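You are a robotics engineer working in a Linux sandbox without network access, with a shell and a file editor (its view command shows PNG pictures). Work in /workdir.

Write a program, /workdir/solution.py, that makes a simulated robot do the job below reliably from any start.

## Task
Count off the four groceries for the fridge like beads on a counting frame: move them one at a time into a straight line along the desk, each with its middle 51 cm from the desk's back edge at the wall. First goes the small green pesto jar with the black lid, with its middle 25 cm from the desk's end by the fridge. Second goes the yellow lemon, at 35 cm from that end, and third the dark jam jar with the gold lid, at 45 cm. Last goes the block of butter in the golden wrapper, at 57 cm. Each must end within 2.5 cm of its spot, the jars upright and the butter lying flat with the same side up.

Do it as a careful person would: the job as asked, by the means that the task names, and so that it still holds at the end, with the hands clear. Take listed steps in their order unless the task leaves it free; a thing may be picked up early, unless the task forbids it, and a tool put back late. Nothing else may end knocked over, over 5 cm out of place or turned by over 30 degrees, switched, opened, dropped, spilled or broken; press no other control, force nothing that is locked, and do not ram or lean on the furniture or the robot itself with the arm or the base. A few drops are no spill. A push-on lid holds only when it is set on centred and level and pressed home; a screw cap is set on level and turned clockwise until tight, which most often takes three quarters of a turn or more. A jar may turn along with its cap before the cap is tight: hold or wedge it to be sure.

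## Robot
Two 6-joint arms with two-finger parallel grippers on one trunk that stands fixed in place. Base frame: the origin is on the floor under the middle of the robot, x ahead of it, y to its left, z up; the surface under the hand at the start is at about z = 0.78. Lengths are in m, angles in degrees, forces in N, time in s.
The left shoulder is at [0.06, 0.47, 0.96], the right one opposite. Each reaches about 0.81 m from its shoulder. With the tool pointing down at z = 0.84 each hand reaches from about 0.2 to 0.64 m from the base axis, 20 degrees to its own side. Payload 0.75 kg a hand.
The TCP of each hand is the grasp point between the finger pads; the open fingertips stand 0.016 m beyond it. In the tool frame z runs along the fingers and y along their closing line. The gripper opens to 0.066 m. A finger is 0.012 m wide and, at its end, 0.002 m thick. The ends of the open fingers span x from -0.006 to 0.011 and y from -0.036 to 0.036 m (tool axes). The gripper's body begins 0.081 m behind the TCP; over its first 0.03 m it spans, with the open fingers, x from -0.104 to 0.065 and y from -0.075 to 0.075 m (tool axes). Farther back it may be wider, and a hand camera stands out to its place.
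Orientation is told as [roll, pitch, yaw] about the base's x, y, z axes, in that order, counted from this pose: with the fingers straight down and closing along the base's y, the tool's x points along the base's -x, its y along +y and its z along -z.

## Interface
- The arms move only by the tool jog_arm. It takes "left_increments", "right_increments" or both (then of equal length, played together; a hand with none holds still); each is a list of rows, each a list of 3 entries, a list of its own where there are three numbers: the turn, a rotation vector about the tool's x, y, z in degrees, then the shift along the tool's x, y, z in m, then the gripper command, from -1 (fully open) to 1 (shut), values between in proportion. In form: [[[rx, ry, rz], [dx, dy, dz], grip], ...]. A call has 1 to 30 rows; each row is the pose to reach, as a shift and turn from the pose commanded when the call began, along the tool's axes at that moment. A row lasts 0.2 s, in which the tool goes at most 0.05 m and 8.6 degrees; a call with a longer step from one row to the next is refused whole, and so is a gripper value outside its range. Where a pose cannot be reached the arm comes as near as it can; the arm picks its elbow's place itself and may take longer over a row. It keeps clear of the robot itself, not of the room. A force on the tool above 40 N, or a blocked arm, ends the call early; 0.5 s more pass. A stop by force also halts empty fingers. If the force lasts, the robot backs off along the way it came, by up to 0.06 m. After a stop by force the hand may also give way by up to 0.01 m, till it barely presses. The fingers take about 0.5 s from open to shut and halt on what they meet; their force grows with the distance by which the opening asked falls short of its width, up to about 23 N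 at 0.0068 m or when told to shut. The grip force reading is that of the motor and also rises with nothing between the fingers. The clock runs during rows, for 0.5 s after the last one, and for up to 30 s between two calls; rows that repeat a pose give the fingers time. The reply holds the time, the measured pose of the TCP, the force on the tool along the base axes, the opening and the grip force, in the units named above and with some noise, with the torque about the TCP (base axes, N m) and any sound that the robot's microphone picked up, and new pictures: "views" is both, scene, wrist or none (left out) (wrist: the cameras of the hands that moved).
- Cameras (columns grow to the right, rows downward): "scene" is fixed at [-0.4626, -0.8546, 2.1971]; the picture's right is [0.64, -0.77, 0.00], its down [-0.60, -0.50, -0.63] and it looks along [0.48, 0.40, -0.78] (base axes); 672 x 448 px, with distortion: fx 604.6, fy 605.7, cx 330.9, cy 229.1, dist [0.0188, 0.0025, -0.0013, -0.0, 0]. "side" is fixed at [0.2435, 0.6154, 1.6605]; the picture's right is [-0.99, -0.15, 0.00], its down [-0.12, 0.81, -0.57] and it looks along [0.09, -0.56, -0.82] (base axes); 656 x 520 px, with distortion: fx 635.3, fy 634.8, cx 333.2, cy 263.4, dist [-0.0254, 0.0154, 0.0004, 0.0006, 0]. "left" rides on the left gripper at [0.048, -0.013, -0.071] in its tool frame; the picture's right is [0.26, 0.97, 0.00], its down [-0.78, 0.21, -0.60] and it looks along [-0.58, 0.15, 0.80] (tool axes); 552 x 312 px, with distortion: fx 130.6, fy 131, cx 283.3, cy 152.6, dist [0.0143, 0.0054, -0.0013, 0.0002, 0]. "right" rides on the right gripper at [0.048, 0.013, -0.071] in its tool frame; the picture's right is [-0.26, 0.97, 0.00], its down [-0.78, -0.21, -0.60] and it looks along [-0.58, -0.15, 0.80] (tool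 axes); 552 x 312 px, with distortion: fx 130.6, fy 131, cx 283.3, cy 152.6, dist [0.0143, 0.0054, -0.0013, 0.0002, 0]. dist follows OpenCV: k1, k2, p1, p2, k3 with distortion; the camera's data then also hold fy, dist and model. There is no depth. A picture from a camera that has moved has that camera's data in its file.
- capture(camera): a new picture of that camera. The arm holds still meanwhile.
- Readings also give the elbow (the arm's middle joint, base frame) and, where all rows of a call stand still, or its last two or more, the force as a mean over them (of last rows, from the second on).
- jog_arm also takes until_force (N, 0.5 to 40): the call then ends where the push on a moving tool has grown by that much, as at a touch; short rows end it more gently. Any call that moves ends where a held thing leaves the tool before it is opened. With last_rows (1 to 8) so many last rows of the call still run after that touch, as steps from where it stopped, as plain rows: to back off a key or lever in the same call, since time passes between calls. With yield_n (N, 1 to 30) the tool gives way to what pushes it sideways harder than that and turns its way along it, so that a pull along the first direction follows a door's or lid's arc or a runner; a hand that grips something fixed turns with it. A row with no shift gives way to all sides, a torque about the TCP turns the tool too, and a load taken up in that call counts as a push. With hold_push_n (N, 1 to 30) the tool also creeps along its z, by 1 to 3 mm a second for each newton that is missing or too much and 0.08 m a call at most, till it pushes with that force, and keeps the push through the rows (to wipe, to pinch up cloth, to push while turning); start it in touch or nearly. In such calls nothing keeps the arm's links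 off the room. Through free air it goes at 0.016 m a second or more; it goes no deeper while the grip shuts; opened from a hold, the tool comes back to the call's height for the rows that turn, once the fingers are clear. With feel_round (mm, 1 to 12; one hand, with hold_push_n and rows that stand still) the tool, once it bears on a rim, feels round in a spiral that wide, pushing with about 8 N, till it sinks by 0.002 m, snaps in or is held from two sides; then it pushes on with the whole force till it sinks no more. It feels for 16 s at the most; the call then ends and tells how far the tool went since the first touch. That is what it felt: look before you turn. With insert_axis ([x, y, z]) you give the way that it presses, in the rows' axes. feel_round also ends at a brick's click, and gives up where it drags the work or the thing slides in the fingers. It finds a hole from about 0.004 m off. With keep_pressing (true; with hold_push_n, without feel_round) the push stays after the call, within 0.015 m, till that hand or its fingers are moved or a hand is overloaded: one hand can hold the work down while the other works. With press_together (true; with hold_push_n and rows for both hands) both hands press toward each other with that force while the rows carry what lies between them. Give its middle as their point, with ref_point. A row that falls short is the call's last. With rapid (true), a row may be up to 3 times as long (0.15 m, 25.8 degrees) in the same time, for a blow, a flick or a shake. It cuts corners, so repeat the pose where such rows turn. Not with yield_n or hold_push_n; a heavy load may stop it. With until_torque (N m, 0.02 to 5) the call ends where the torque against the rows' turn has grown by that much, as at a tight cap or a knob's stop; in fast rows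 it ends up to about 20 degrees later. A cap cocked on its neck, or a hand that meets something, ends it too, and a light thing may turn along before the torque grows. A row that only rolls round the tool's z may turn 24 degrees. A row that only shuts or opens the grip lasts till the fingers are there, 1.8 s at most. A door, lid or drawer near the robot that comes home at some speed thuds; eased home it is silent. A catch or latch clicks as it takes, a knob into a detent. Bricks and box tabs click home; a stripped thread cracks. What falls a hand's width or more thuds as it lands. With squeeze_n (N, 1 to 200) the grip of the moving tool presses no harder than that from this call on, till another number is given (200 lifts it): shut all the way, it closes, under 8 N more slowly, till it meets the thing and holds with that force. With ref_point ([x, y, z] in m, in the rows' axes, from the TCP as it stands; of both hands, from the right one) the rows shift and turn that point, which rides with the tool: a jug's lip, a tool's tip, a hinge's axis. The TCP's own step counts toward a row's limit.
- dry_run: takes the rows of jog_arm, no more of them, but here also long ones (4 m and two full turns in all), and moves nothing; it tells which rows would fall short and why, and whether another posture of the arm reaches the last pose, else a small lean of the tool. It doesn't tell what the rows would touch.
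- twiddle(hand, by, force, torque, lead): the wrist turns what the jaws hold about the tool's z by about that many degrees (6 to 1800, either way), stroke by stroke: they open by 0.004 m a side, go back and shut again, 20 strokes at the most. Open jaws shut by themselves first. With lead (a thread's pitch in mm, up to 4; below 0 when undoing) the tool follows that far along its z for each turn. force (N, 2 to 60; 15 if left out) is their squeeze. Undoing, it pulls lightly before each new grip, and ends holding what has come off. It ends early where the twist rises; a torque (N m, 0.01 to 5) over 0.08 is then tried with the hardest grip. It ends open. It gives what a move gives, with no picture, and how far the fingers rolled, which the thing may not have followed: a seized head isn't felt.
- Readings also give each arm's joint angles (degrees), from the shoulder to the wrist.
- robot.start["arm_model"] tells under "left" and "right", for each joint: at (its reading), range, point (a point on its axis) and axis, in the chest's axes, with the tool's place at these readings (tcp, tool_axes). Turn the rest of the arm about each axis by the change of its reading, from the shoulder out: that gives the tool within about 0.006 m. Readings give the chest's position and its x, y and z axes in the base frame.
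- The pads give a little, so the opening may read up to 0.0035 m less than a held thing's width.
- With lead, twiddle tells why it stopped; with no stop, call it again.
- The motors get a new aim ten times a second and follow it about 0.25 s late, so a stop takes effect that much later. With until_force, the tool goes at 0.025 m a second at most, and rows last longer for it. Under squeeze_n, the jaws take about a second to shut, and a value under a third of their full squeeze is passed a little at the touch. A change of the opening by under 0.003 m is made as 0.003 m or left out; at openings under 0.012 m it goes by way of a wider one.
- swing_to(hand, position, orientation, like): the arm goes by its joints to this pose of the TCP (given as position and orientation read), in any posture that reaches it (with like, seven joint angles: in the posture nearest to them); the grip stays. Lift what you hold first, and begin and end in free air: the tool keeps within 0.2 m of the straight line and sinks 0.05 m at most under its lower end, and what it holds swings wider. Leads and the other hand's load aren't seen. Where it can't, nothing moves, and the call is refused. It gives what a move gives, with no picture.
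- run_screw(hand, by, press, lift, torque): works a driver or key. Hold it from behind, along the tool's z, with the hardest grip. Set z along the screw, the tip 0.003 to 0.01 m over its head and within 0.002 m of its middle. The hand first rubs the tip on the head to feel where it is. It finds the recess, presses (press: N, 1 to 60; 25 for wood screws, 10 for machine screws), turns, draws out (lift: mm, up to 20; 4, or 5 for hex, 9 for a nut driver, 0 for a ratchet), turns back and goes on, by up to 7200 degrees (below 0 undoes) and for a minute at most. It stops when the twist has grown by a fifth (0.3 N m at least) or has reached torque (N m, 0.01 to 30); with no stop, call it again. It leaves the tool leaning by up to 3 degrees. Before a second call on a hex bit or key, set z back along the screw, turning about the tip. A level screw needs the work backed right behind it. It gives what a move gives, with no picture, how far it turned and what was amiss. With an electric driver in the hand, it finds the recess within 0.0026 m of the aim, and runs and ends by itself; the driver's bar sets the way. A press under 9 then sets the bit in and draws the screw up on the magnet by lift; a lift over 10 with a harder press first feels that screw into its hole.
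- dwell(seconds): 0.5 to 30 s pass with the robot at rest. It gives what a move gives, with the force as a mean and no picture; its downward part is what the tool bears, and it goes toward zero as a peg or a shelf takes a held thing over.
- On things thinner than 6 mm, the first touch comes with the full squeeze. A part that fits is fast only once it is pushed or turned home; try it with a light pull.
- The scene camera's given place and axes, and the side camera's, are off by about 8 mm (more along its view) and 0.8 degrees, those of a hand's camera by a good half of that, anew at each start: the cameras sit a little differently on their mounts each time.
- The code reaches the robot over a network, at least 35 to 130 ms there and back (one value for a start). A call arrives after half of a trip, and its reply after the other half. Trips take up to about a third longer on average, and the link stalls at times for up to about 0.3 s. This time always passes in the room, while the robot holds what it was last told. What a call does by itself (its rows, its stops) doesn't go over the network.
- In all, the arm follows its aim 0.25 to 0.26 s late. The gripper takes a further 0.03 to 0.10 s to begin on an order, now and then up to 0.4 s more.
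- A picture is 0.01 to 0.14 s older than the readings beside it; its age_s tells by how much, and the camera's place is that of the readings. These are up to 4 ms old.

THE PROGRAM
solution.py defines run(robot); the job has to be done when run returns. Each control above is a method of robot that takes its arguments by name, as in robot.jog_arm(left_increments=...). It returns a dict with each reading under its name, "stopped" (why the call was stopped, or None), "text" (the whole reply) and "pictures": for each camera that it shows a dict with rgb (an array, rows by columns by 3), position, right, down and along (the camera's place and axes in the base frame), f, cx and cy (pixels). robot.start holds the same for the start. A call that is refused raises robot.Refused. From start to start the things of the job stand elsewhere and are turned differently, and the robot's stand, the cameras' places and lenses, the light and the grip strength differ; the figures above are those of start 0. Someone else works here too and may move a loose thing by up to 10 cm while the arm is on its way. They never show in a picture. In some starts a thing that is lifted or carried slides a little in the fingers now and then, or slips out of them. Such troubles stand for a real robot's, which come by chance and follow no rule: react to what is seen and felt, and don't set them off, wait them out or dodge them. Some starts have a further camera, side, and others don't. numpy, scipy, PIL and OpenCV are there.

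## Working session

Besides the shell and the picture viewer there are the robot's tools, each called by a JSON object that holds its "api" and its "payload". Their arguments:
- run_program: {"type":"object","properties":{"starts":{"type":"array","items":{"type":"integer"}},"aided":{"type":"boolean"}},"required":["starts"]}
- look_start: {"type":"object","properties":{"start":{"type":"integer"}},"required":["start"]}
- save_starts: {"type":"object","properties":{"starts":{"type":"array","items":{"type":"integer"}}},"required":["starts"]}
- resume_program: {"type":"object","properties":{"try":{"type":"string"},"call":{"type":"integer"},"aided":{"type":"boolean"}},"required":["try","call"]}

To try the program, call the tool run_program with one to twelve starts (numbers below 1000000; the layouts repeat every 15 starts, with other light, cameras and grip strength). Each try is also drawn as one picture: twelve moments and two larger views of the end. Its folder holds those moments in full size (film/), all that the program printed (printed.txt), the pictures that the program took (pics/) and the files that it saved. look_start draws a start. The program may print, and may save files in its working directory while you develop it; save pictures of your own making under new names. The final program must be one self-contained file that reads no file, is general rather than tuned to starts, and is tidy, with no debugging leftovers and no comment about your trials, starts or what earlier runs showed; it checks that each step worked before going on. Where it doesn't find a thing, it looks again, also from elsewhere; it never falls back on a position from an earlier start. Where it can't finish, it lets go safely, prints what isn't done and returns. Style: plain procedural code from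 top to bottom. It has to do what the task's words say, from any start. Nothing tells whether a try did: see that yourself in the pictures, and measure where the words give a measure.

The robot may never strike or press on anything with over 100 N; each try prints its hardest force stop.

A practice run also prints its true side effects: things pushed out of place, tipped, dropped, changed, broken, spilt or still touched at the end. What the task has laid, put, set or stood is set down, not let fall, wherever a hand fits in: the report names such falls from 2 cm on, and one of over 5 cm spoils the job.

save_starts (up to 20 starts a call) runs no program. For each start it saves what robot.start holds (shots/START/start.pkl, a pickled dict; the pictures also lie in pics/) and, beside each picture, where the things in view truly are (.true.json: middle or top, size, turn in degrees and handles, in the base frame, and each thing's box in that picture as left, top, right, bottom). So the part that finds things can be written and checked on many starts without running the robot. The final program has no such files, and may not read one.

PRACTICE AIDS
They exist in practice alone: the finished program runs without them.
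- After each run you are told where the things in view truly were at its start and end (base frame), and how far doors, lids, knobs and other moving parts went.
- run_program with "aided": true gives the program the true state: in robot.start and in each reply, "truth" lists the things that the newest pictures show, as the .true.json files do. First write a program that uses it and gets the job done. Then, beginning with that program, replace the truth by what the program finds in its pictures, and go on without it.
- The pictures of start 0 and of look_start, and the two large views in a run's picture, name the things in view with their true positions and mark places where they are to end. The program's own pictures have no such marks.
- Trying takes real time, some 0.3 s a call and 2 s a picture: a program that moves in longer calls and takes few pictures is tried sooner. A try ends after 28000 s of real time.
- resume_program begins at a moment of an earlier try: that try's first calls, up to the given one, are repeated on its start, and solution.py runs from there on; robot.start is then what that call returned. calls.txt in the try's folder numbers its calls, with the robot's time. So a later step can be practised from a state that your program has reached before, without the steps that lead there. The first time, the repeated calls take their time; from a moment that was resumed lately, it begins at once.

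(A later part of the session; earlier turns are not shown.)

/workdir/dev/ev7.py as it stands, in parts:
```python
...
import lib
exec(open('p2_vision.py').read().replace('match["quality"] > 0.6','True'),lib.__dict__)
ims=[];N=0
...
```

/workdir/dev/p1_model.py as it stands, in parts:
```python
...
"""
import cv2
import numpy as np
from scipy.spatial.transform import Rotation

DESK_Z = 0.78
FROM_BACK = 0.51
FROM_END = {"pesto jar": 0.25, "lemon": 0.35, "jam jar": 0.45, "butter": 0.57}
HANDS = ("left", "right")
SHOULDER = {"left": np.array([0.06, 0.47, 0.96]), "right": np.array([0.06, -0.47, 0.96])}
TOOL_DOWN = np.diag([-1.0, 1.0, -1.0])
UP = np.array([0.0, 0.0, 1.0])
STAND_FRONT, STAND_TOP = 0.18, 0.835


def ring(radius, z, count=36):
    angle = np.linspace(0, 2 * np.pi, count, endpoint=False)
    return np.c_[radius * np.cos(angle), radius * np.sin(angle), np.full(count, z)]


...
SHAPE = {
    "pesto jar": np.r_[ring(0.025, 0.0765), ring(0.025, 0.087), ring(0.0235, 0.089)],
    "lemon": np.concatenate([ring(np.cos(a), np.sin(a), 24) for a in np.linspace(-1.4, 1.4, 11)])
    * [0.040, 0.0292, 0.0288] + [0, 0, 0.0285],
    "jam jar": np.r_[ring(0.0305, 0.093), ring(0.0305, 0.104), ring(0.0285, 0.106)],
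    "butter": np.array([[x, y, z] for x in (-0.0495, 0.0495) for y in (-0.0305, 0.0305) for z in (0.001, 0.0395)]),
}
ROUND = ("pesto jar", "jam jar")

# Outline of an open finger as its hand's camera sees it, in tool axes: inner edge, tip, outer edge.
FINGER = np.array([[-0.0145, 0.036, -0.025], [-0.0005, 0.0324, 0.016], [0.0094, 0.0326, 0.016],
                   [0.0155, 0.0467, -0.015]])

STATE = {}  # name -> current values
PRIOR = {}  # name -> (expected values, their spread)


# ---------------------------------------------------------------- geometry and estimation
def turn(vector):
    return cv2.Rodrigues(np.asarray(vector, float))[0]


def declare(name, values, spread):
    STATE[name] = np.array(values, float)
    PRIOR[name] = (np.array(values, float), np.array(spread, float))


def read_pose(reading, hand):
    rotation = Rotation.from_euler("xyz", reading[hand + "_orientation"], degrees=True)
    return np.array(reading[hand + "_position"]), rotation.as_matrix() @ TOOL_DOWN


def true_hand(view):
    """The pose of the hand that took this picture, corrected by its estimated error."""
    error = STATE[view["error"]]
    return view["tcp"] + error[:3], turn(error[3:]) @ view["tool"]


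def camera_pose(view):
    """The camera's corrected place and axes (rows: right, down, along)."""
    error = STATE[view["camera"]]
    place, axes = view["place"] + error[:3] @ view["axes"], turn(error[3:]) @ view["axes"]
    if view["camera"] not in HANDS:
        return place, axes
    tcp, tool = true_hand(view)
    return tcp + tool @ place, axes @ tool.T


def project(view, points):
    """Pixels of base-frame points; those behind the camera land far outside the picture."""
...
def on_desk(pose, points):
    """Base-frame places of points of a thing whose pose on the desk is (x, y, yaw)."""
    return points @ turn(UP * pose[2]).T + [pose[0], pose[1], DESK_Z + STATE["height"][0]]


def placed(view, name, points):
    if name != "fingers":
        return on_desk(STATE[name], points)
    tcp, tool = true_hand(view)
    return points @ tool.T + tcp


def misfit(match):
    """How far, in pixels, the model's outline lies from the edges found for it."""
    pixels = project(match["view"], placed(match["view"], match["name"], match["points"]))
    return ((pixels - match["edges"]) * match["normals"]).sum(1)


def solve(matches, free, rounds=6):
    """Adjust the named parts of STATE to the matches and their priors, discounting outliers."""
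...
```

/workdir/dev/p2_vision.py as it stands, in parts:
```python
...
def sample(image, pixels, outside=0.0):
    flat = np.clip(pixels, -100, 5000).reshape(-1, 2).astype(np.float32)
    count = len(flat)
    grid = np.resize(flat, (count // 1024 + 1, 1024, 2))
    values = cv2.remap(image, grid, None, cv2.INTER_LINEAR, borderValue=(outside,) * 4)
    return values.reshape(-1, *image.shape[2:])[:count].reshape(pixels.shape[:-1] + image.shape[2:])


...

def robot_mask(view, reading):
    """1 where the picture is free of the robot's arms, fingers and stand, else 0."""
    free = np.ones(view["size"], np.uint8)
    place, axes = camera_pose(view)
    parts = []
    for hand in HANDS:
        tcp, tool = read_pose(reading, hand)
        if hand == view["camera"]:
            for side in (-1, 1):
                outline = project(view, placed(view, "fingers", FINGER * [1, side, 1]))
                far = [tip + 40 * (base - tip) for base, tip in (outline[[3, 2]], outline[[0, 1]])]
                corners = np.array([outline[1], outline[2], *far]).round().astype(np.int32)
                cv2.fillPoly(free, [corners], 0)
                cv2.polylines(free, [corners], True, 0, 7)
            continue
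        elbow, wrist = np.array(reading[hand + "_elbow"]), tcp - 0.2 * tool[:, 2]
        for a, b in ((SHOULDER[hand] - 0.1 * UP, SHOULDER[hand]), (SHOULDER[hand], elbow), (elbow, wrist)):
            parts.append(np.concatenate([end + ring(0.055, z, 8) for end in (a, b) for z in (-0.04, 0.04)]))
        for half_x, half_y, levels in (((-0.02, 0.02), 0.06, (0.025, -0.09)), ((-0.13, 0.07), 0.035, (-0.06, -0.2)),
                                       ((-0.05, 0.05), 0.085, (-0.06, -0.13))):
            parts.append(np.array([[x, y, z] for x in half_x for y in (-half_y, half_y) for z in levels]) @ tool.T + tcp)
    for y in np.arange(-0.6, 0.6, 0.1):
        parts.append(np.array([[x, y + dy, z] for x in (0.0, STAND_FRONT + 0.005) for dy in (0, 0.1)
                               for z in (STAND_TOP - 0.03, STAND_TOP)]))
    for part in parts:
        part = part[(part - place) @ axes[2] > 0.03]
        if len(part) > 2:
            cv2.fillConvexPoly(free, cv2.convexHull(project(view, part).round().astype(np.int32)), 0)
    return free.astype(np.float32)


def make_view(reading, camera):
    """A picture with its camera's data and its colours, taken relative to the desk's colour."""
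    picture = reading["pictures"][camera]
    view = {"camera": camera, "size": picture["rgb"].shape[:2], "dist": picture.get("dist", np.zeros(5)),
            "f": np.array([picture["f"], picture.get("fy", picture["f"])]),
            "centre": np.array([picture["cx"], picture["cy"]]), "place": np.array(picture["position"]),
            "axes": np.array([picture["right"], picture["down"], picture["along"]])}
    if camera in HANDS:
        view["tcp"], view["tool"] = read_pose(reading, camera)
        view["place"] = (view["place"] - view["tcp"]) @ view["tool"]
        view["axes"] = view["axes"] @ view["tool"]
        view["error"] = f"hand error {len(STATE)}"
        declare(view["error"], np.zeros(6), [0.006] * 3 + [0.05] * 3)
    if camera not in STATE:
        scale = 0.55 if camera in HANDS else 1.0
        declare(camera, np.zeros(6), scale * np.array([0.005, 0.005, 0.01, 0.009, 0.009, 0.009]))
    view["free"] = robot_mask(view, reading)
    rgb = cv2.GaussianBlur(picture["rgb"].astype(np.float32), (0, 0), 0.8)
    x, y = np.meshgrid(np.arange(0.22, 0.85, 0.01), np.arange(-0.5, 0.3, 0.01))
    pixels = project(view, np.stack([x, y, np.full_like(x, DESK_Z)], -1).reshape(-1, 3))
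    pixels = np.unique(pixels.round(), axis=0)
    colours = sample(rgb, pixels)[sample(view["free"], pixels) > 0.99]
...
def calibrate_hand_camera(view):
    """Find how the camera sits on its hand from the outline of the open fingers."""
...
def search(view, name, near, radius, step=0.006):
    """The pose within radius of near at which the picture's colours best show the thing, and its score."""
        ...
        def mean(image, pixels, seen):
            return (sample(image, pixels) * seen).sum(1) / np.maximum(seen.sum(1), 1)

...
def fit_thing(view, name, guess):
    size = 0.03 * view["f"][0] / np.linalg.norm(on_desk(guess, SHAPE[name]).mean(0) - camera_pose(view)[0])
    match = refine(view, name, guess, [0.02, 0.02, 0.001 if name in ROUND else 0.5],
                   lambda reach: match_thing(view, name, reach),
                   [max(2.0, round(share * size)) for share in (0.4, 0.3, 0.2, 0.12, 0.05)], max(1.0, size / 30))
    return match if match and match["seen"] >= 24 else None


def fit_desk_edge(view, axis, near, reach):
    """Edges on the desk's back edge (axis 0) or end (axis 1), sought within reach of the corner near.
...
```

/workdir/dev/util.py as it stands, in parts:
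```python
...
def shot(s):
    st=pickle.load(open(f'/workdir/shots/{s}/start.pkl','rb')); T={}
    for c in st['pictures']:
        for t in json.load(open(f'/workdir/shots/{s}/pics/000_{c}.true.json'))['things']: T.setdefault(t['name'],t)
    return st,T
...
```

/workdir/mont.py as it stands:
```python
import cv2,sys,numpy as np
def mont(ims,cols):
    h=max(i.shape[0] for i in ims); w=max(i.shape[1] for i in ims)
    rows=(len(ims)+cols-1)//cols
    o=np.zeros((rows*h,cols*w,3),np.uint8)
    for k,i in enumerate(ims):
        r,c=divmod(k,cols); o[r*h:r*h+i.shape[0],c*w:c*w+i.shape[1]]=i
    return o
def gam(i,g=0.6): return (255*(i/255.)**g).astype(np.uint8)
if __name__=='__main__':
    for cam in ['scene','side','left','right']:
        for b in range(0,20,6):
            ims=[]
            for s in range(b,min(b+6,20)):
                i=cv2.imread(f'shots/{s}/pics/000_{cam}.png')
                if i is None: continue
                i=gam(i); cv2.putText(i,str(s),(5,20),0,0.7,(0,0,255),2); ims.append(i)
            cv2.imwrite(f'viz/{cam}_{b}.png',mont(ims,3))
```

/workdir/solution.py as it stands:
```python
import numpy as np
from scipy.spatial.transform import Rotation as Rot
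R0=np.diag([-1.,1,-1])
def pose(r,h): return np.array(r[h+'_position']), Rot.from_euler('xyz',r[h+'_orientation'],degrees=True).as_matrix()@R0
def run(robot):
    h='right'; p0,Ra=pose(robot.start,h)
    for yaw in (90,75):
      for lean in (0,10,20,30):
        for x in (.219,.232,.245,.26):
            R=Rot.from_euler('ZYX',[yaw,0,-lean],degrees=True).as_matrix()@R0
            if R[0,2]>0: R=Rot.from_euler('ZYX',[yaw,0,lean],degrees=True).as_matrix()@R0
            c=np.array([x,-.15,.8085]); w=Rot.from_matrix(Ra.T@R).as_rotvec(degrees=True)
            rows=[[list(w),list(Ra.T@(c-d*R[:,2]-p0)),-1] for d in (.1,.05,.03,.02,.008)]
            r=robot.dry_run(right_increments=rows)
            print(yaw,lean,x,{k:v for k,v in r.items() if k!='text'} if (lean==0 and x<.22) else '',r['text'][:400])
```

```bash
cd /workdir/dev; python - <<'E'
import re
s=open('p1_model.py').read()
s=s.replace('''ROUND = ("pesto jar", "jam jar")
''','''ROUND = ("pesto jar", "jam jar")
# Each grocery's bulk as a rounded box: half length, half width, radius of the rounding, height.
BULK = {"pesto jar": (0, 0, 0.030, 0.089), "lemon": (0.015, 0, 0.030, 0.058),
        "jam jar": (0, 0, 0.036, 0.106), "butter": (0.050, 0.031, 0, 0.040)}
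# How each grocery is taken: height of the grasp, width there, squeeze in N.
GRASP = {"pesto jar": (0.0825, 0.051, 200), "lemon": (0.0285, 0.058, 15),
         "jam jar": (0.099, 0.061, 200), "butter": (0.021, 0.062, 6)}
PAD = np.array([0.003, 0.0, 0.007])  # the point between the pads that takes a thing, in tool axes
OPEN = 0.066
''')
s=s.replace('''STATE = {}  # name -> current values
PRIOR = {}  # name -> (expected values, their spread)
''','''# Points on the outside of the open gripper and its camera, in tool axes.
GRIPPER = np.array(
    [[x, side * y, z] for side in (-1, 1) for y, z, xs in (
        (0.036, 0.016, (-0.006, 0.011)), (0.042, 0.0, (-0.009, 0.014)), (0.047, -0.015, (-0.012, 0.016)),
        (0.053, -0.03, (-0.015, 0.018)), (0.059, -0.045, (-0.018, 0.02)), (0.067, -0.063, (-0.02, 0.02)),
        (0.03, -0.058, (0.045, 0.068)), (0.0, -0.058, (0.045, 0.068))) for x in xs]
    + [[x, y, -0.081] for x in np.linspace(-0.104, 0.065, 6) for y in np.linspace(-0.075, 0.075, 5)])

STATE = {}  # name -> current values
PRIOR = {}  # name -> (expected values, their spread)
NOW = {}  # the latest readings
LAST_VIEW = {}  # hand -> the latest picture of its camera
HELD = {}  # grocery in a hand -> (hand, points of its bulk in tool axes)
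''')
s=s.replace('''def camera_pose(view):''','''def hand_pose(hand):
    """The hand's present pose, corrected by the error that its latest picture showed."""
    tcp, tool = read_pose(NOW, hand)
    return true_hand({**LAST_VIEW[hand], "tcp": tcp, "tool": tool})


def camera_pose(view):''')
s=s.replace('''def placed(view''','''def bulk_points(name):
    length, width, radius, height = BULK[name]
    rim = ring(1, 0, 16)
    rim = np.sign(rim.round(3)) * [length, width, 0] + radius * rim
    return np.concatenate([rim + z * UP for z in (0, height)])


def standing():
    """The groceries whose places on the desk are known."""
    return [name for name in SHAPE if name in STATE and name not in HELD]


def placed(view''')
open('p1_model.py','w').write(s)

s=open('p2_vision.py').read()
s=s.replace('''def robot_mask(view, reading):
    """1 where the picture is free of the robot's arms, fingers and stand, else 0."""
    free = np.ones(view["size"], np.uint8)
    place, axes = camera_pose(view)
    parts = []
''','''def cover(free, view, parts):
    """A copy of the mask free, with 0 where the picture shows one of the convex parts."""
    free = free.copy()
    place, axes = camera_pose(view)
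    for part in parts:
        part = part[(part - place) @ axes[2] > 0.03]
        if len(part) > 2:
            cv2.fillConvexPoly(free, cv2.convexHull(project(view, part).round().astype(np.int32)), 0)
    return free


def robot_mask(view, reading):
    """1 where the picture is free of the robot's arms, fingers, load and stand, else 0."""
    free = np.ones(view["size"], np.float32)
    parts = []
    for hand, points in HELD.values():
        tcp, tool = hand_pose(hand)
        parts.append(1.1 * points @ tool.T + tcp)
''')
s=s.replace('''            for side in (-1, 1):
                outline = project(view, placed(view, "fingers", FINGER * [1, side, 1]))
''','''            finger = FINGER - [0, (OPEN - reading[hand + "_grip_width"]) / 2, 0]
            for side in (-1, 1):
                outline = project(view, placed(view, "fingers", finger * [1, side, 1]))
''')
s=s.replace('''    for part in parts:
        part = part[(part - place) @ axes[2] > 0.03]
        if len(part) > 2:
            cv2.fillConvexPoly(free, cv2.convexHull(project(view, part).round().astype(np.int32)), 0)
    return free.astype(np.float32)
''','''    return cover(free, view, parts)


def without_others(view, name):
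    """The view with all other groceries masked out."""
    others = [on_desk(STATE[other], bulk_points(other)) for other in standing() if other != name]
    return {**view, "free": cover(view["free"], view, others)}
''')
s=s.replace('''        view["error"] = f"hand error {len(STATE)}"
        declare(view["error"], np.zeros(6), [0.006] * 3 + [0.05] * 3)
''','''        error, novelty = np.zeros(6), 1.0
        if camera in LAST_VIEW:  # a hand's error changes slowly with its posture
            last = LAST_VIEW[camera]
            error = STATE[last["error"]]
            novelty = min(1.0, 0.25 + 3 * np.linalg.norm(view["tcp"] - last["tcp"])
                          + 0.5 * np.linalg.norm(view["tool"] - last["tool"]))
        view["error"] = f"hand error {next(PICTURE_NUMBERS)}"
        declare(view["error"], error * np.sqrt(1 - novelty ** 2), novelty * np.repeat([0.006, 0.05], 3))
        LAST_VIEW[camera] = view
''')
open('p2_vision.py','w').write(s)
s=open('p1_model.py').read()
s=s.replace("import cv2\n","import itertools\n\nimport cv2\n").replace("from scipy.spatial","from scipy.sparse import coo_matrix\nfrom scipy.sparse.csgraph import dijkstra\nfrom scipy.spatial")
s=s.replace("HELD = {}","PICTURE_NUMBERS = itertools.count()\nHELD = {}")
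s=s.replace("STAND_FRONT, STAND_TOP = 0.18, 0.835","STAND_FRONT, STAND_TOP = 0.18, 0.835\nSEAM = 0.005  # the wall's trim hides this much of the desk's back edge")
open('p1_model.py','w').write(s)
E
cat > p3_survey.py <<'E'


# ---------------------------------------------------------------- the desk and what stands on it

def alike(pose, yaw):
    """The same pose of a symmetric thing, with its yaw within a quarter turn of the given one."""
    return np.r_[pose[:2], yaw + (pose[2] - yaw + np.pi / 2) % np.pi - np.pi / 2]


def locate(views, name, near, radius, least=0.4):
    """Matches for a thing, the best first, in the pictures that agree on where it is within radius of near."""
    views = [without_others(view, name) for view in views]
    hits = [search(view, name, near, radius, 0.005 if radius < 0.2 else 0.008) for view in views]
    hits = [(score, pose) for score, pose in hits if score > least]
    if not hits:
        return []
    agreeing = [[hit for hit in hits if np.linalg.norm(hit[1][:2] - pose[:2]) < 0.06] for _, pose in hits]
    chosen = max(agreeing, key=lambda group: sum(score ** 2 for score, _ in group))
    centre = np.median([pose for _, pose in chosen], 0)
    yaw = alike(max(chosen, key=lambda hit: hit[0])[1], near[2])[2]
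    matches = []
    for view in views:
        score, pose = search(view, name, centre, 0.06 if len(views) > 1 else 0.01, 0.004 if len(views) > 1 else 0.002)
        match = fit_thing(view, name, alike(pose, yaw)) if score > 0.4 else None
        if match:
            matches.append({**match, "score": score})
    return sorted(matches, key=lambda match: -match["score"] * match["seen"])


def expect(name, pose, spread):
    declare(name, pose, [spread, spread, 0.001 if name in ROUND else 0.3])


def adjust(matches, free):
    """Solve, dropping one by one the matches that cannot be brought to agree with the rest."""
    matches = list(matches)
    solve(matches, free, 10)
    while matches:
        errors = [np.median(abs(misfit(match))) / max(1, match.get("size", 0) / 30) for match in matches]
        if max(errors) < 1.3:
            break
        del matches[np.argmax(errors)]
        solve(matches, free, 4)
    return matches


def desk_edges(views, reach):
    views = [without_others(view, "desk") for view in views]
    matches = [fit_desk_edge(view, axis, STATE["desk"], reach) for view in views for axis in (0, 1)]
    return [match for match in matches if match]


def measure_desk(views, fingers):
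    """Fit the desk's corner, the groceries and the cameras to the pictures; True if both edges were found."""
    declare("desk", [0.9, 0.4, 0.0], [0.3, 0.3, 0.02])
    matches = desk_edges(views, 0.2)
    for axis in (0, 1):
        offsets = [match["offset"] for match in matches if match["axis"] == axis]
        if not offsets:
            return False
        STATE["desk"][axis] = np.median(offsets)
    for reach in (0.08, 0.04):
        matches = fingers + desk_edges(views, reach)
        for name in SEARCH_ORDER:
            found = locate(views, name, *((STATE[name], 0.05) if name in STATE else WHOLE_DESK))
            if found:
                expect(name, found[0]["pose"], 0.1)
            matches += found
        matches = adjust(matches, list(STATE))
    for name in standing():
        if any(match["name"] == name for match in matches):
            expect(name, STATE[name], 0.003)
        else:
            del STATE[name]
    return all(sum(match.get("axis") == axis for match in matches) >= 2 for axis in (0, 1))


def in_sight(view, name):
    """Whether the picture would show most of the thing at the place where it is expected."""
    view = without_others(view, name)
    return sample(view["free"], project(view, on_desk(STATE[name], SHAPE[name]))).mean() > 0.7


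def update(views):
    """Fit the hands' errors and the groceries' places to new pictures; returns the groceries seen."""
    errors = [view["error"] for view in views if "error" in view]
    matches = desk_edges([view for view in views if "error" in view], 0.08)
    known = {}
    for name in SEARCH_ORDER:
        if name in HELD:
            continue
        if name not in STATE:
            found = locate(views, name, *WHOLE_DESK, least=0.55)
        else:
            found = locate(views, name, PRIOR[name][0], 0.04)
            if not found and any(in_sight(view, name) for view in views):
                found = locate(views, name, PRIOR[name][0], 0.16, least=0.55)
        if found:
            if name not in STATE:
                expect(name, found[0]["pose"], 0.05)
            known[name], STATE[name] = PRIOR[name], found[0]["pose"]
            matches += found
    if not matches:
        return []

    def shift(name):
        return np.linalg.norm(STATE[name][:2] - known[name][0][:2])

    for _ in range(5):  # a thing far from its known place has been moved and is no landmark
        for name, (pose, spread) in known.items():
            PRIOR[name] = (pose, np.maximum(spread, [0.7 * shift(name)] * 2 + [0]))
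        solve(matches, errors + list(known), 2)
    matches = adjust(matches, errors + list(known))
    seen = [name for name in known if any(match["name"] == name for match in matches)]
    for name, (pose, spread) in known.items():
        PRIOR[name] = (pose, spread)
        if name not in seen:
            STATE[name] = pose.copy()
        elif shift(name) > 0.012 or spread[0] > 0.003:
            expect(name, STATE[name], 0.003)
    return seen


def spot_of(name):
    return on_desk(STATE["desk"], np.array([SEAM - FROM_BACK, -FROM_END[name], 0]))[:2]


def off_spot(name):
    return np.linalg.norm(STATE[name][:2] - spot_of(name))
E
python - <<'E'
s=open('/workdir/dev/p1_model.py').read()
s=s.replace('''ROUND = ("pesto jar", "jam jar")
''','''ROUND = ("pesto jar", "jam jar")
SEARCH_ORDER = ("jam jar", "lemon", "butter", "pesto jar")
WHOLE_DESK = (np.array([0.42, -0.15, 0.0]), 0.55)
''')
open('/workdir/dev/p1_model.py','w').write(s)
s=open('/workdir/dev/p2_vision.py').read()
s=s.replace('''    return match if match and match["seen"] >= 24 else None''','''    return {**match, "size": size} if match and match["seen"] >= 24 else None''')
open('/workdir/dev/p2_vision.py','w').write(s)
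E
cat > p4_plan.py <<'E'


# ---------------------------------------------------------------- planning

def tool_axes(yaw, tilt, lean=0):
    """The tool turned by yaw, tilted forward about its closing line and leaned sideways, in degrees."""
    return Rotation.from_euler("ZXY", [yaw, lean, -tilt], degrees=True).as_matrix() @ TOOL_DOWN


def grasp_pose(name, pose, grip):
    """The tool's pose that holds a grocery standing at pose; grip is the tool's axes in the grocery's."""
    axes = turn(UP * pose[2]) @ grip
    return on_desk(pose, UP * GRASP[name][0]) - axes @ PAD, axes


def distance_to(points, name):
    length, width, radius, height = BULK[name]
    local = (points - on_desk(STATE[name], np.zeros(3))) @ turn(UP * STATE[name][2])
    beside = np.linalg.norm(np.maximum(abs(local[..., :2]) - [length, width], 0), axis=-1) - radius
    return np.hypot(np.maximum(beside, 0), np.maximum(local[..., 2] - height, 0))


def clearance(points, name):
    """The least distance of each set of points from the robot's stand and the groceries other than name."""
    stand = np.hypot(np.maximum(points[..., 0] - STAND_FRONT, 0), np.maximum(points[..., 2] - STAND_TOP, 0))
    return np.min([stand] + [distance_to(points, other) for other in standing() if other != name], 0).min(-1)


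def stretch(hand, position, axes):
    """The distance from shoulder to wrist, 0.6 m at the most for these arms."""
    return np.linalg.norm(position - 0.2 * axes[..., 2] - SHOULDER[hand], axis=-1)


def bearing(vector):
    return np.degrees(np.arctan2(vector[1], vector[0]))


def awkwardness(hand, name, pose, grip):
    """A cost for taking or leaving a grocery at pose: stretch, twist of the wrist and tight spaces."""
    position, axes = grasp_pose(name, pose, grip)
    yaw = bearing(np.cross(axes[:, 1], UP))
    twist = yaw - bearing(position - SHOULDER[hand])
    way = position - np.array([[0], [0.02], [0.04], [HOVER]]) * axes[:, 2]
    longest = stretch(hand, way, axes).max()
    if longest > 0.592 or abs(yaw) > 140 or abs(twist) > 125:
        return np.inf
    room = clearance(GRIPPER @ axes.T + way[:, None], name).min()
    return (max(longest - 0.54, 0) / 0.02) ** 2 + (twist / 80) ** 2 + (max(0.025 - room, 0) / 0.008) ** 3


def choose_grasp(name, spot):
    """The hand, grip and final pose that bring a grocery to spot most easily; None if it is out of reach."""
    start, best = STATE[name], (np.inf, None)
    yaws = range(-135, 136, 15) if name in ROUND else (0, 180)
    leans = (0, -10, 10, -20, 20) if name == "lemon" else (0,)
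    for hand, yaw, tilt, lean in itertools.product(HANDS, yaws, range(0, 46, 5), leans):
        grip = tool_axes(yaw, tilt, lean)
        taking = awkwardness(hand, name, start, grip) + (tilt / 20) ** 2 + (lean / 15) ** 2
        for twist in np.radians(range(-90, 91, 15)):
            if taking >= best[0]:
                break
            end = np.r_[spot, start[2] + twist]
            crowding = max(0.02 - clearance(on_desk(end, bulk_points(name)), name), 0) / 0.008
            cost = taking + awkwardness(hand, name, end, grip) + crowding ** 2 + (twist / (2 if name in ROUND else 0.5)) ** 2
            if cost < best[0]:
                best = (cost, (hand, grip, end))
    return best[1]


def plan_path(hand, name, grip, start, end):
    """Poses that take a held grocery from start to end, and their height: low and round the others if possible."""
    step = 0.01
    xs = np.arange(min(start[0], end[0] - 0.12), max(start[0], end[0]) + 0.16, step)
    ys = np.arange(min(start[1], end[1]) - 0.08, max(start[1], end[1]) + 0.1, step)
    cells = np.stack(np.meshgrid(xs, ys, indexing="ij"), -1).reshape(-1, 2)
    behind, ahead = (np.linalg.norm(cells - pose[:2], axis=1) for pose in (start, end))
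    yaws = start[2] + (end[2] - start[2]) * behind / np.maximum(behind + ahead, 1e-6)
    turns = Rotation.from_rotvec(yaws[:, None] * UP).as_matrix()
    tcp = UP * GRASP[name][0] - grip @ PAD
    points = np.r_[tcp, GRIPPER.dot(grip.T).ravel() + np.tile(tcp, len(GRIPPER)), bulk_points(name).ravel()].reshape(-1, 3)
    points = points @ turns.transpose(0, 2, 1) + np.c_[cells, np.full(len(cells), DESK_Z)][:, None]
    index = np.arange(len(cells)).reshape(len(xs), len(ys))
    links = [(index[:len(xs) - i, max(0, -j):len(ys) - max(0, j)], index[i:, max(0, j):len(ys) - max(0, -j)])
             for i, j in ((0, 1), (1, 0), (1, 1), (1, -1), (1, 2), (1, -2), (2, 1), (2, -1))]
    here, there = (np.concatenate([link[k].ravel() for link in links]) for k in (0, 1))
    best = (np.inf, None)
    for height, penalty in ((CARRY, 0), (CARRY + 0.06, 1.0), (CARRY + 0.11, 2.0)):
        room = clearance(points + (height - 0.015) * UP, name)
        reach = stretch(hand, points[:, 0] + height * UP, turns @ grip)
        toll = 1 + (np.maximum(0.04 - room, 0) / 0.015) ** 4 + (np.maximum(reach - 0.575, 0) / 0.008) ** 3
        lengths = np.linalg.norm(cells[here] - cells[there], axis=1) * (toll[here] + toll[there]) / 2
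        graph = coo_matrix((lengths, (here, there)), shape=(len(cells),) * 2)
        costs, towards = dijkstra(graph, directed=False, indices=ahead.argmin(), return_predecessors=True)
        path = [behind.argmin()]
        while towards[path[-1]] >= 0:
            path.append(towards[path[-1]])
        if costs[path[0]] + penalty < best[0]:
            best = (costs[path[0]] + penalty, ([np.r_[cells[i], yaws[i]] for i in path[1:-1]] + [end], height))
    return best[1]


def in_the_way(name):
    """A grocery that stands on this one's spot and is not on its own."""
    rim = on_desk(np.r_[spot_of(name), STATE[name][2]], np.r_[bulk_points(name), np.zeros((1, 3))])
    for other in standing():
        if other != name and off_spot(other) > 0.025 and distance_to(rim, other).min() < 0.012:
            return other
    return None


def place_aside(name):
    """The nearest free place for a grocery, away from the line of spots."""
    line = spot_of(name)[0]
    places = [np.array([x, y]) for x in (line + 0.13, line - 0.11) for y in STATE[name][1] + np.arange(-0.12, 0.13, 0.02)]

    def cost(place):
        room = clearance(on_desk(np.r_[place, STATE[name][2]], bulk_points(name)), name)
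        return np.linalg.norm(place - STATE[name][:2]) + 10 * max(0.05 - room, 0)

    return min(places, key=cost)
E
cat > p5_act.py <<'E'


# ---------------------------------------------------------------- moving and looking

def jog(robot, hand, poses, pace=0.035, grip=None, **options):
    """One call that leads the hand from where it is through the poses; False if it was stopped."""
    tcp, tool = hand_pose(hand)
    read_axes = read_pose(NOW, hand)[1]
    rows = [np.zeros(6)]
    for position, axes in poses:
        aim = np.r_[Rotation.from_matrix(tool.T @ axes).as_rotvec(degrees=True), (position - tcp) @ read_axes]
        change = aim - rows[-1]
        count = 1 + int(max(np.linalg.norm(change[:3]) / 7, np.linalg.norm(change[3:]) / pace))
        rows += list(np.linspace(rows[-1], aim, count + 1)[1:])
    rows = rows[1:30]
    if grip is None:
        grip = 1 if any(holder == hand for holder, _ in HELD.values()) else -1
    rows = [[row[:3].tolist(), row[3:].tolist(), grip] for row in rows + rows[-1:]]
    NOW.update(robot.jog_arm(**{hand + "_increments": rows}, **options))
    return not NOW["stopped"]


def reach(robot, hand, position, axes, tolerance=0.01):
    """Move to a pose in free air, making up for what friction holds back; True if the hand got there."""
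    for _ in range(4):
        if not jog(robot, hand, [(position, axes)]):
            return False
        if np.linalg.norm(hand_pose(hand)[0] - position) < tolerance:
            return True
    return np.linalg.norm(hand_pose(hand)[0] - position) < tolerance + 0.01


def overhead(hand, position, axes):
    """A pose over position that clears the groceries and is within reach."""
    position = np.r_[position[:2], max(position[2], DESK_Z + 0.18)]
    inward = (SHOULDER[hand] - position) * [1, 1, 0]
    return position + max(stretch(hand, position, axes) - 0.585, 0) * inward / np.linalg.norm(inward), axes


def travel(robot, hand, position, axes):
    """Go to a pose by way of the air over the groceries."""
    tcp, tool = hand_pose(hand)
    if tcp[2] < DESK_Z + 0.17:
        reach(robot, hand, *overhead(hand, tcp, tool), 0.015)
    if position[2] < DESK_Z + 0.17 and not reach(robot, hand, *overhead(hand, position, axes), 0.025):
        return False
    return reach(robot, hand, position, axes, 0.02)


def go_to_post(robot, hand, post):
    x, y, z, yaw, tilt = POSTS[post][hand]
    position = np.array([x, y, z])
    if np.linalg.norm(hand_pose(hand)[0] - position) > 0.04:
        travel(robot, hand, position, tool_axes(yaw, tilt))


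def photograph(robot, cameras):
    """New views from those of the cameras that the robot has."""
    return [make_view({**NOW, **robot.capture(camera=camera)}, camera)
            for camera in cameras if camera in robot.start["pictures"]]


def survey(robot):
    """Measure the desk, the groceries and the cameras from all posts; True if the desk was found."""
    views = [make_view(robot.start, camera) for camera in robot.start["pictures"]]
    fingers = []
    for post in ("near", "far", "rest"):
        for hand in HANDS:
            go_to_post(robot, hand, post)
        views += photograph(robot, HANDS + FIXED)
        fingers += [match for match in (calibrate_hand_camera(LAST_VIEW[hand]) for hand in HANDS) if match]
    for view in views:
        view["free"] = robot_mask(view, view["reading"])
    return measure_desk(views, fingers)


def seek(robot, name):
    """Look for a grocery from one post after another, first near its last place, then all over the desk."""
    for post in ("rest", "near", "close", "far", "near", "rest"):
        for hand in HANDS:
            go_to_post(robot, hand, post)
        if name in update(photograph(robot, HANDS + FIXED)):
            return True
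        if post == "close":
            STATE.pop(name, None)
    return False


# ---------------------------------------------------------------- handling one grocery

def creep(robot, hand, target, way, give):
    """Step along way to target, until the hand falls behind its command by give; returns the distance left."""
    behind = 0.0
    for _ in range(30):
        tcp, tool = hand_pose(hand)
        left = (target - tcp) @ way
        if left < 0.001 or behind > give:
            break
        step = min(left, 0.004)
        aside = (target - tcp - left * way) * (0.6 if behind < 0.002 else 0)
        if not jog(robot, hand, [(tcp + aside + step * way, tool)]):
            break
        behind = max(0.0, behind + 0.85 * step - (hand_pose(hand)[0] - tcp) @ way)
    return (target - hand_pose(hand)[0]) @ way


def line_up(robot, hand, name, grip):
    """Bring the open fingers to just over a grocery, watching it; False if it is not where it was."""
    planned = STATE[name].copy()
    height, width, _ = GRASP[name]
    entry = 0.016 - PAD[2] + (BULK[name][3] - height) / -grip[2, 2] + 0.008 * abs(grip[2, 0] / grip[2, 2])
    slack = max(0.0007, (OPEN - width) / 2 - 0.003)
    position, axes = grasp_pose(name, planned, grip)
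    if not travel(robot, hand, position - HOVER * axes[:, 2], axes):
        return False
    for _ in range(16):
        seen = update(photograph(robot, [hand]))
        if name not in seen or np.linalg.norm(STATE[name][:2] - planned[:2]) > 0.02:
            return False
        position, axes = grasp_pose(name, STATE[name], grip)
        tcp, tool = hand_pose(hand)
        across, sideways, depth = (position - tcp) @ axes
        gap, skew = depth - entry, Rotation.from_matrix(tool.T @ axes).magnitude()
        if gap < 0.007 and abs(sideways) < slack and abs(across) < 0.004:
            return True
        gap = max(0.003, 0.45 * gap, min(0.03, np.hypot(across, sideways)))
        if not jog(robot, hand, [(position - (entry + gap) * axes[:, 2], axes if gap > 0.01 or skew > 0.05 else tool)]):
            return False
    return False


def holds(hand, name):
    return abs(NOW[hand + "_grip_width"] - GRASP[name][1]) < 0.009


def take(robot, hand, name, grip):
    """Slide the fingers round a grocery and close them; True if it is held."""
    position, axes = grasp_pose(name, STATE[name], grip)
    if creep(robot, hand, position, axes[:, 2], 0.004) > 0.005:
        return False
    jog(robot, hand, [hand_pose(hand)] * 4, grip=1, squeeze_n=GRASP[name][2])
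    if not holds(hand, name):
        return False
    tcp, tool = hand_pose(hand)
    HELD[name] = (hand, (on_desk(STATE[name], bulk_points(name)) - tcp) @ tool)
    return True


def pose_in_hand(hand, name, grip):
    """The pose on the desk over which the held grocery hangs."""
    tcp, tool = hand_pose(hand)
    axes = tool @ grip.T
    return np.r_[(tcp + tool @ PAD)[:2], np.arctan2(axes[1, 0], axes[0, 0])]


def carry(robot, hand, name, grip, end):
    """Lift the held grocery and carry it to over end; False if it slipped or the way was blocked."""
    def over(pose, height):
        position, axes = grasp_pose(name, pose, grip)
        return position + height * UP, axes

    path, height = plan_path(hand, name, grip, STATE[name], end)
    if not reach(robot, hand, *over(STATE[name], height), 0.006) or not holds(hand, name):
        return False
    for first in range(0, len(path), 3):
        if not jog(robot, hand, [over(pose, height) for pose in path[first:first + 3]]) or not holds(hand, name):
            return False
    update(photograph(robot, [hand]))
    return reach(robot, hand, *over(end, 0.014), 0.004) and holds(hand, name)


def let_go(robot, hand, name, grip):
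    """Set a held grocery down where it hangs, open the fingers and draw them back."""
    if name in HELD:
        pose = pose_in_hand(hand, name, grip)
        if holds(hand, name):
            creep(robot, hand, grasp_pose(name, pose, grip)[0] - 0.02 * UP, -UP, 0.005)
            pose = pose_in_hand(hand, name, grip)
        del HELD[name]
        expect(name, pose * [1, 1, name not in ROUND], 0.02)
    jog(robot, hand, [hand_pose(hand)] * 3, squeeze_n=200)
    tcp, tool = hand_pose(hand)
    for back in (0.03, HOVER):
        reach(robot, hand, tcp - back * tool[:, 2], tool, 0.015)


def bring(robot, name, spot):
    """One attempt at moving a grocery to spot; returns whether it was set down there and the groceries seen after."""
    plan = choose_grasp(name, spot)
    if plan is None:
        return False, []
    hand, grip, end = plan
    done = line_up(robot, hand, name, grip) and take(robot, hand, name, grip) and carry(robot, hand, name, grip, end)
    let_go(robot, hand, name, grip)
    views = photograph(robot, [hand])
    go_to_post(robot, hand, "rest")
    return done, update(views + photograph(robot, FIXED))


# ---------------------------------------------------------------- the job

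def line_them_up(robot):
    """Keep moving the first grocery that is off its spot; returns the names of those not done."""
    tries, placings = dict.fromkeys(FROM_END, 0), dict.fromkeys(FROM_END, 0)
    seen = standing()

    def undone():
        return [name for name in FROM_END
                if name not in STATE or off_spot(name) > min(0.01 + 0.003 * placings[name], 0.02)]

    while undone():
        name = undone()[0]
        tries[name] += 1
        if tries[name] > 8 or (name not in STATE and not seek(robot, name)):
            break
        for hand in HANDS:
            go_to_post(robot, hand, "rest")
        blocker = in_the_way(name)
        moved, spot = (blocker, place_aside(blocker)) if blocker else (name, spot_of(name))
        done, seen = bring(robot, moved, spot)
        placings[name] += done and not blocker
        if moved not in seen and not seek(robot, moved):
            break
    return undone()


def run(robot):
    for table in (STATE, PRIOR, NOW, LAST_VIEW, HELD):
        table.clear()
    NOW.update(robot.start)
    declare("height", [0], [0.003])
    if not survey(robot):
        print("Not done: the desk's edges were not found, so nothing was moved.")
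        return
    left = line_them_up(robot)
    for hand in HANDS:
        go_to_post(robot, hand, "rest")
    for name in FROM_END:
        where = f"{100 * off_spot(name):.1f} cm from its spot" if name in STATE else "not found"
        print(f"{'Not done' if name in left else 'Done'}: {name}, {where}.")
E
python - <<'E'
s=open('/workdir/dev/p1_model.py').read()
s=s.replace('''HANDS = ("left", "right")
''','''HANDS, FIXED = ("left", "right"), ("scene", "side")
''')
s=s.replace('''

def ring(''','''HOVER = 0.09  # how far back from a grasp the hand first looks
CARRY = 0.03  # how high over the desk a grocery is carried
# Places to look from: x, y, z, yaw and tilt of each hand.
POSTS = {"rest": {"left": (0.30, 0.42, 1.10, -10, 0), "right": (0.30, -0.60, 1.10, -20, 0)},
         "close": {"left": (0.30, 0.12, 1.04, -60, 0), "right": (0.30, -0.36, 1.04, 50, 0)},
         "near": {"left": (0.42, 0.18, 1.09, -30, 10), "right": (0.42, -0.30, 1.09, 20, 10)},
         "far": {"left": (0.68, 0.28, 1.00, -15, 45), "right": (0.68, -0.30, 1.00, 15, 45)}}


def ring(''',1)
open('/workdir/dev/p1_model.py','w').write(s)
s=open('/workdir/dev/p2_vision.py').read()
s=s.replace('''view = {"camera": camera, "size"''','''view = {"camera": camera, "reading": reading, "size"''')
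open('/workdir/dev/p2_vision.py','w').write(s)
E
cat > log.py <<'E'


import pickle as _pk, traceback as _tb, time as _tm
np.set_printoptions(precision=1, suppress=True, linewidth=220)
_TN={'pesto jar':'green pesto jar','lemon':'lemon','jam jar':'blueberry jam jar','butter':'butter pack'}
_T={}
class _Rec:
    def __init__(s, r):
        s.r = r; s.start = r.start; s.Refused = r.Refused; s.log = [('start', {}, r.start)]
        _T.update({t['name']:t for t in r.start.get('truth',[])})
    def __getattr__(s, n):
        def f(**k):
            before=dict(NOW)
            out = getattr(s.r, n)(**k); s.log.append((n, k, out))
            _T.update({t['name']:t for t in out.get('truth',[])})
            if n=='jog_arm':
                h='left' if 'left_increments' in k else 'right'; row=k[h+'_increments'][-1]
                p0,R0=read_pose(before,h); p1,R1=read_pose(out,h)
                print(f"  [{len(s.log)-1}] t{out['t']:.0f} {h[0]} n{len(k[h+'_increments'])} cmd",R0@row[1]*1e3,'got',(p1-p0)*1e3,'at',p1*1e3,'rot %.1f'%np.linalg.norm(row[0]),'F',np.array(out[h+'_wrist_force']),'w %.1f f %.1f'%(out[h+'_grip_width']*1e3,out[h+'_finger_force']),out['stopped'] or '',
                      *[l for l in out['text'].split('\n') if 'short' in l or 'sound' in l or 'heard' in l],
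                      *['T%s tilt %s'%(np.array(_T[_TN[m]]['centre'])*1e3,_T[_TN[m]].get('tilt')) for m in HELD if _TN[m] in _T])
            return out
        return f
def _wrap(name, fn):
    f=globals()[name]
    def g(*a,**k):
        out=f(*a,**k); fn(out,*a,**k); return out
    globals()[name]=g
def _st():
    return ' '.join('%s%s%s'%(n[:3],np.r_[STATE[n][:2]*1e3,np.degrees(STATE[n][2:3]) if n not in ROUND else []].round(1),
        ('e%s'%((STATE[n][:2]-_T[_TN[n]]['centre'][:2])*1e3).round() if _TN[n] in _T else '')) for n in standing())
def _u(out,views):
    e=[STATE[v['error']] for v in views if 'error' in v]
    print(' LOOK',[v['camera'] for v in views],[n[:3] for n in out],*[(x[:3]*1e3,np.degrees(x[3:])) for x in e][:0],*['%s%s'%(x[:3]*1e3,np.degrees(x[3:])) for x in e],_st())
_wrap('update',_u)
_wrap('survey',lambda o,r: print('SURVEY',o,'spot',spot_of('jam jar')*1e3,'yaw %.2f'%np.degrees(STATE['desk'][2]),'h',STATE['height']*1e3,_st()))
_wrap('choose_grasp',lambda o,n,s: print('PLAN',n,o and (o[0],Rotation.from_matrix(turn(UP*STATE[n][2])@o[1]@TOOL_DOWN).as_euler('ZXY',degrees=True),o[2][:2]*1e3,round(float(np.degrees(o[2][2]-STATE[n][2]))))))
_wrap('plan_path',lambda o,*a: print('PATH',len(o[0]),o[1]))
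for _n in ('line_up','take','carry','creep','let_go','seek'):
    _wrap(_n,lambda o,r,*a,_n=_n: print('==',_n,[x for x in a if isinstance(x,str)],o))
_run = run
def run(robot):
    rec = _Rec(robot); t0=_tm.process_time()
    try:
        _run(rec)
    except Exception:
        print(_tb.format_exc())
    print('cpu %.0f'%(_tm.process_time()-t0))
    _pk.dump(rec.log, open('log.pkl', 'wb'))
E
cat > lib.py <<'E'
import glob as _g
for _f in sorted(_g.glob('/workdir/dev/p[0-9]_*.py')): exec(compile(open(_f).read(),_f,'exec'))
import util as U, pickle, time
np.set_printoptions(precision=2,suppress=True,linewidth=200)
TN={'pesto jar':'green pesto jar','lemon':'lemon','jam jar':'blueberry jam jar','butter':'butter pack'}
def reset():
    for t in (STATE, PRIOR, NOW, LAST_VIEW, HELD): t.clear()
    declare('height',[0],[0.003])
def load(path):
    L=pickle.load(open(f'/workdir/runs/{path}/log.pkl','rb')); last={}; out=[]
    for n,k,r in L:
        last={**last,**r}; out.append((n,k,last))
    return out
def set_truth(s):
    reset(); st,T=U.shot(s); cx,cy,_=T['desk top fridge end']['top']
    declare('desk',[cx+.36-SEAM,cy+.41,0],[1,1,1])
    for n in SHAPE: expect(n,np.r_[T[TN[n]]['centre'][:2],np.pi/2 if n=='lemon' else 0],.003)
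E
cat > pl1.py <<'E'
from lib import *
for s in range(15):
    set_truth(s); out=[]; t0=time.time()
    for n in FROM_END:
        h,g,e=choose_grasp(n,spot_of(n)); st=STATE[n].copy()
        path,H=plan_path(h,n,g,st,e)
        rooms=[]
        for p,z in [(st,0),(e,0)]:
            P,R=grasp_pose(n,p,g); rooms.append(clearance(GRIPPER@R.T+P,n))
        rp=min(clearance(np.r_[GRIPPER@grasp_pose(n,p,g)[1].T+grasp_pose(n,p,g)[0],on_desk(p,bulk_points(n))]+(H-.015)*UP,n) for p in path)
        L=np.linalg.norm(np.diff(np.array([st]+path)[:,:2],axis=0),axis=1).sum()/np.linalg.norm(st[:2]-e[:2])
        a=Rotation.from_matrix(turn(UP*st[2])@g@TOOL_DOWN).as_euler('ZXY',degrees=True).round()
        out.append('%s %s y%d l%d t%d tw%d r%d,%d,%d H%d L%.1f'%(n[:3],h[0],a[0],a[1],-a[2],round(np.degrees(e[2]-st[2])),rooms[0]*1e3,rooms[1]*1e3,rp*1e3,H*100,L))
        STATE[n]=e*[1,1,n not in ROUND]
    print(s,' | '.join(out),'%.1fs'%(time.time()-t0))
E
python pl1.py
```

```text
0 pes l y-60 l0 t0 tw15 r67,145,75 H3 L1.0 | lem r y90 l-10 t10 tw0 r39,40,24 H3 L1.0 | jam r y30 l0 t40 tw15 r94,45,19 H3 L1.0 | but r y0 l0 t15 tw30 r34,18,30 H3 L1.0 0.5s
1 pes l y-60 l0 t0 tw15 r84,161,100 H3 L1.0 | lem r y90 l20 t20 tw-45 r2,38,13 H3 L1.0 | jam r y30 l0 t10 tw15 r124,43,24 H3 L1.0 | but r y0 l0 t15 tw30 r73,18,30 H3 L1.0 0.7s
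2 pes r y45 l0 t25 tw15 r60,127,80 H3 L1.0 | lem r y90 l20 t15 tw-15 r13,56,24 H3 L1.1 | jam r y30 l0 t5 tw15 r160,41,20 H3 L1.0 | but r y0 l0 t10 tw30 r22,13,25 H3 L1.0 0.8s
3 pes l y-60 l0 t0 tw15 r63,149,80 H3 L1.0 | lem r y90 l-10 t10 tw0 r39,40,24 H3 L1.0 | jam r y30 l0 t15 tw15 r122,42,19 H3 L1.0 | but r y0 l0 t15 tw30 r102,18,30 H3 L1.0 0.4s
4 pes l y-60 l0 t20 tw0 r34,134,51 H3 L1.0 | lem r y90 l20 t10 tw-30 r1,37,11 H3 L1.1 | jam r y30 l0 t0 tw15 r121,41,22 H3 L1.0 | but r y0 l0 t15 tw30 r14,18,30 H3 L1.0 0.7s
5 pes l y-60 l0 t5 tw15 r84,128,103 H3 L1.0 | lem r y90 l-20 t25 tw0 r35,34,24 H3 L1.3 | jam r y45 l0 t15 tw0 r92,42,19 H3 L1.0 | but r y0 l0 t15 tw30 r117,18,30 H3 L1.0 0.5s
6 pes l y-60 l0 t0 tw15 r61,161,70 H3 L1.0 | lem r y90 l10 t25 tw-30 r17,45,28 H3 L1.0 | jam r y45 l0 t10 tw0 r179,42,21 H3 L1.0 | but r y0 l0 t10 tw30 r22,13,25 H3 L1.0 0.6s
7 pes l y-60 l0 t5 tw0 r101,140,127 H3 L1.0 | lem r y90 l-10 t0 tw0 r32,26,24 H3 L1.0 | jam r y30 l0 t0 tw15 r108,41,19 H3 L1.0 | but r y0 l0 t15 tw30 r61,18,30 H3 L1.0 0.5s
8 pes l y-60 l0 t0 tw15 r48,97,44 H3 L1.0 | lem r y90 l-10 t10 tw0 r73,40,24 H3 L1.0 | jam r y30 l0 t30 tw15 r165,44,19 H3 L1.1 | but r y0 l0 t15 tw30 r132,18,30 H3 L1.0 0.5s
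9 pes l y-60 l0 t10 tw15 r47,115,46 H3 L1.0 | lem r y90 l-10 t10 tw-15 r62,18,25 H3 L1.0 | jam r y45 l0 t15 tw0 r70,42,19 H3 L1.1 | but r y0 l0 t15 tw30 r43,18,30 H3 L1.0 0.5s
10 pes l y-60 l0 t30 tw15 r80,155,90 H3 L1.0 | lem r y90 l-10 t20 tw0 r21,56,24 H3 L1.0 | jam r y30 l0 t20 tw15 r145,43,19 H3 L1.0 | but r y0 l0 t15 tw30 r117,18,30 H3 L1.0 0.6s
11 pes r y45 l0 t35 tw15 r45,123,67 H3 L1.0 | lem r y90 l0 t15 tw0 r32,48,24 H3 L1.0 | jam r y15 l0 t15 tw15 r126,39,19 H3 L1.0 | but r y0 l0 t15 tw30 r133,18,30 H3 L1.0 0.6s
12 pes l y-45 l0 t0 tw0 r115,135,135 H3 L1.0 | lem l y-90 l10 t10 tw45 r46,19,23 H3 L1.0 | jam r y45 l0 t15 tw0 r117,47,24 H3 L1.0 | but r y0 l0 t15 tw30 r96,18,30 H3 L1.0 0.6s
13 pes l y-45 l0 t15 tw0 r75,177,101 H3 L1.0 | lem r y90 l10 t30 tw-30 r17,45,21 H3 L1.0 | jam r y30 l0 t35 tw15 r166,45,22 H3 L1.0 | but r y0 l0 t15 tw30 r26,18,30 H3 L1.0 0.5s
14 pes l y-60 l0 t0 tw15 r56,161,69 H3 L1.0 | lem r y90 l-10 t25 tw0 r23,64,24 H3 L1.0 | jam r y30 l0 t10 tw15 r171,42,19 H3 L1.0 | but r y0 l0 t10 tw30 r18,13,25 H3 L1.0 0.6s
```

```bash
cd /workdir; cat > dev/mk.sh <<'E'
#!/bin/sh
cd /workdir; if [ "$1" = final ]; then cat dev/p[0-9]_*.py > solution.py; else cat dev/p[0-9]_*.py dev/log.py > solution.py; fi; python -c "import ast;ast.parse(open('solution.py').read())"; wc -l solution.py
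E
chmod +x dev/mk.sh; dev/mk.sh
```

```text
1010 solution.py
```

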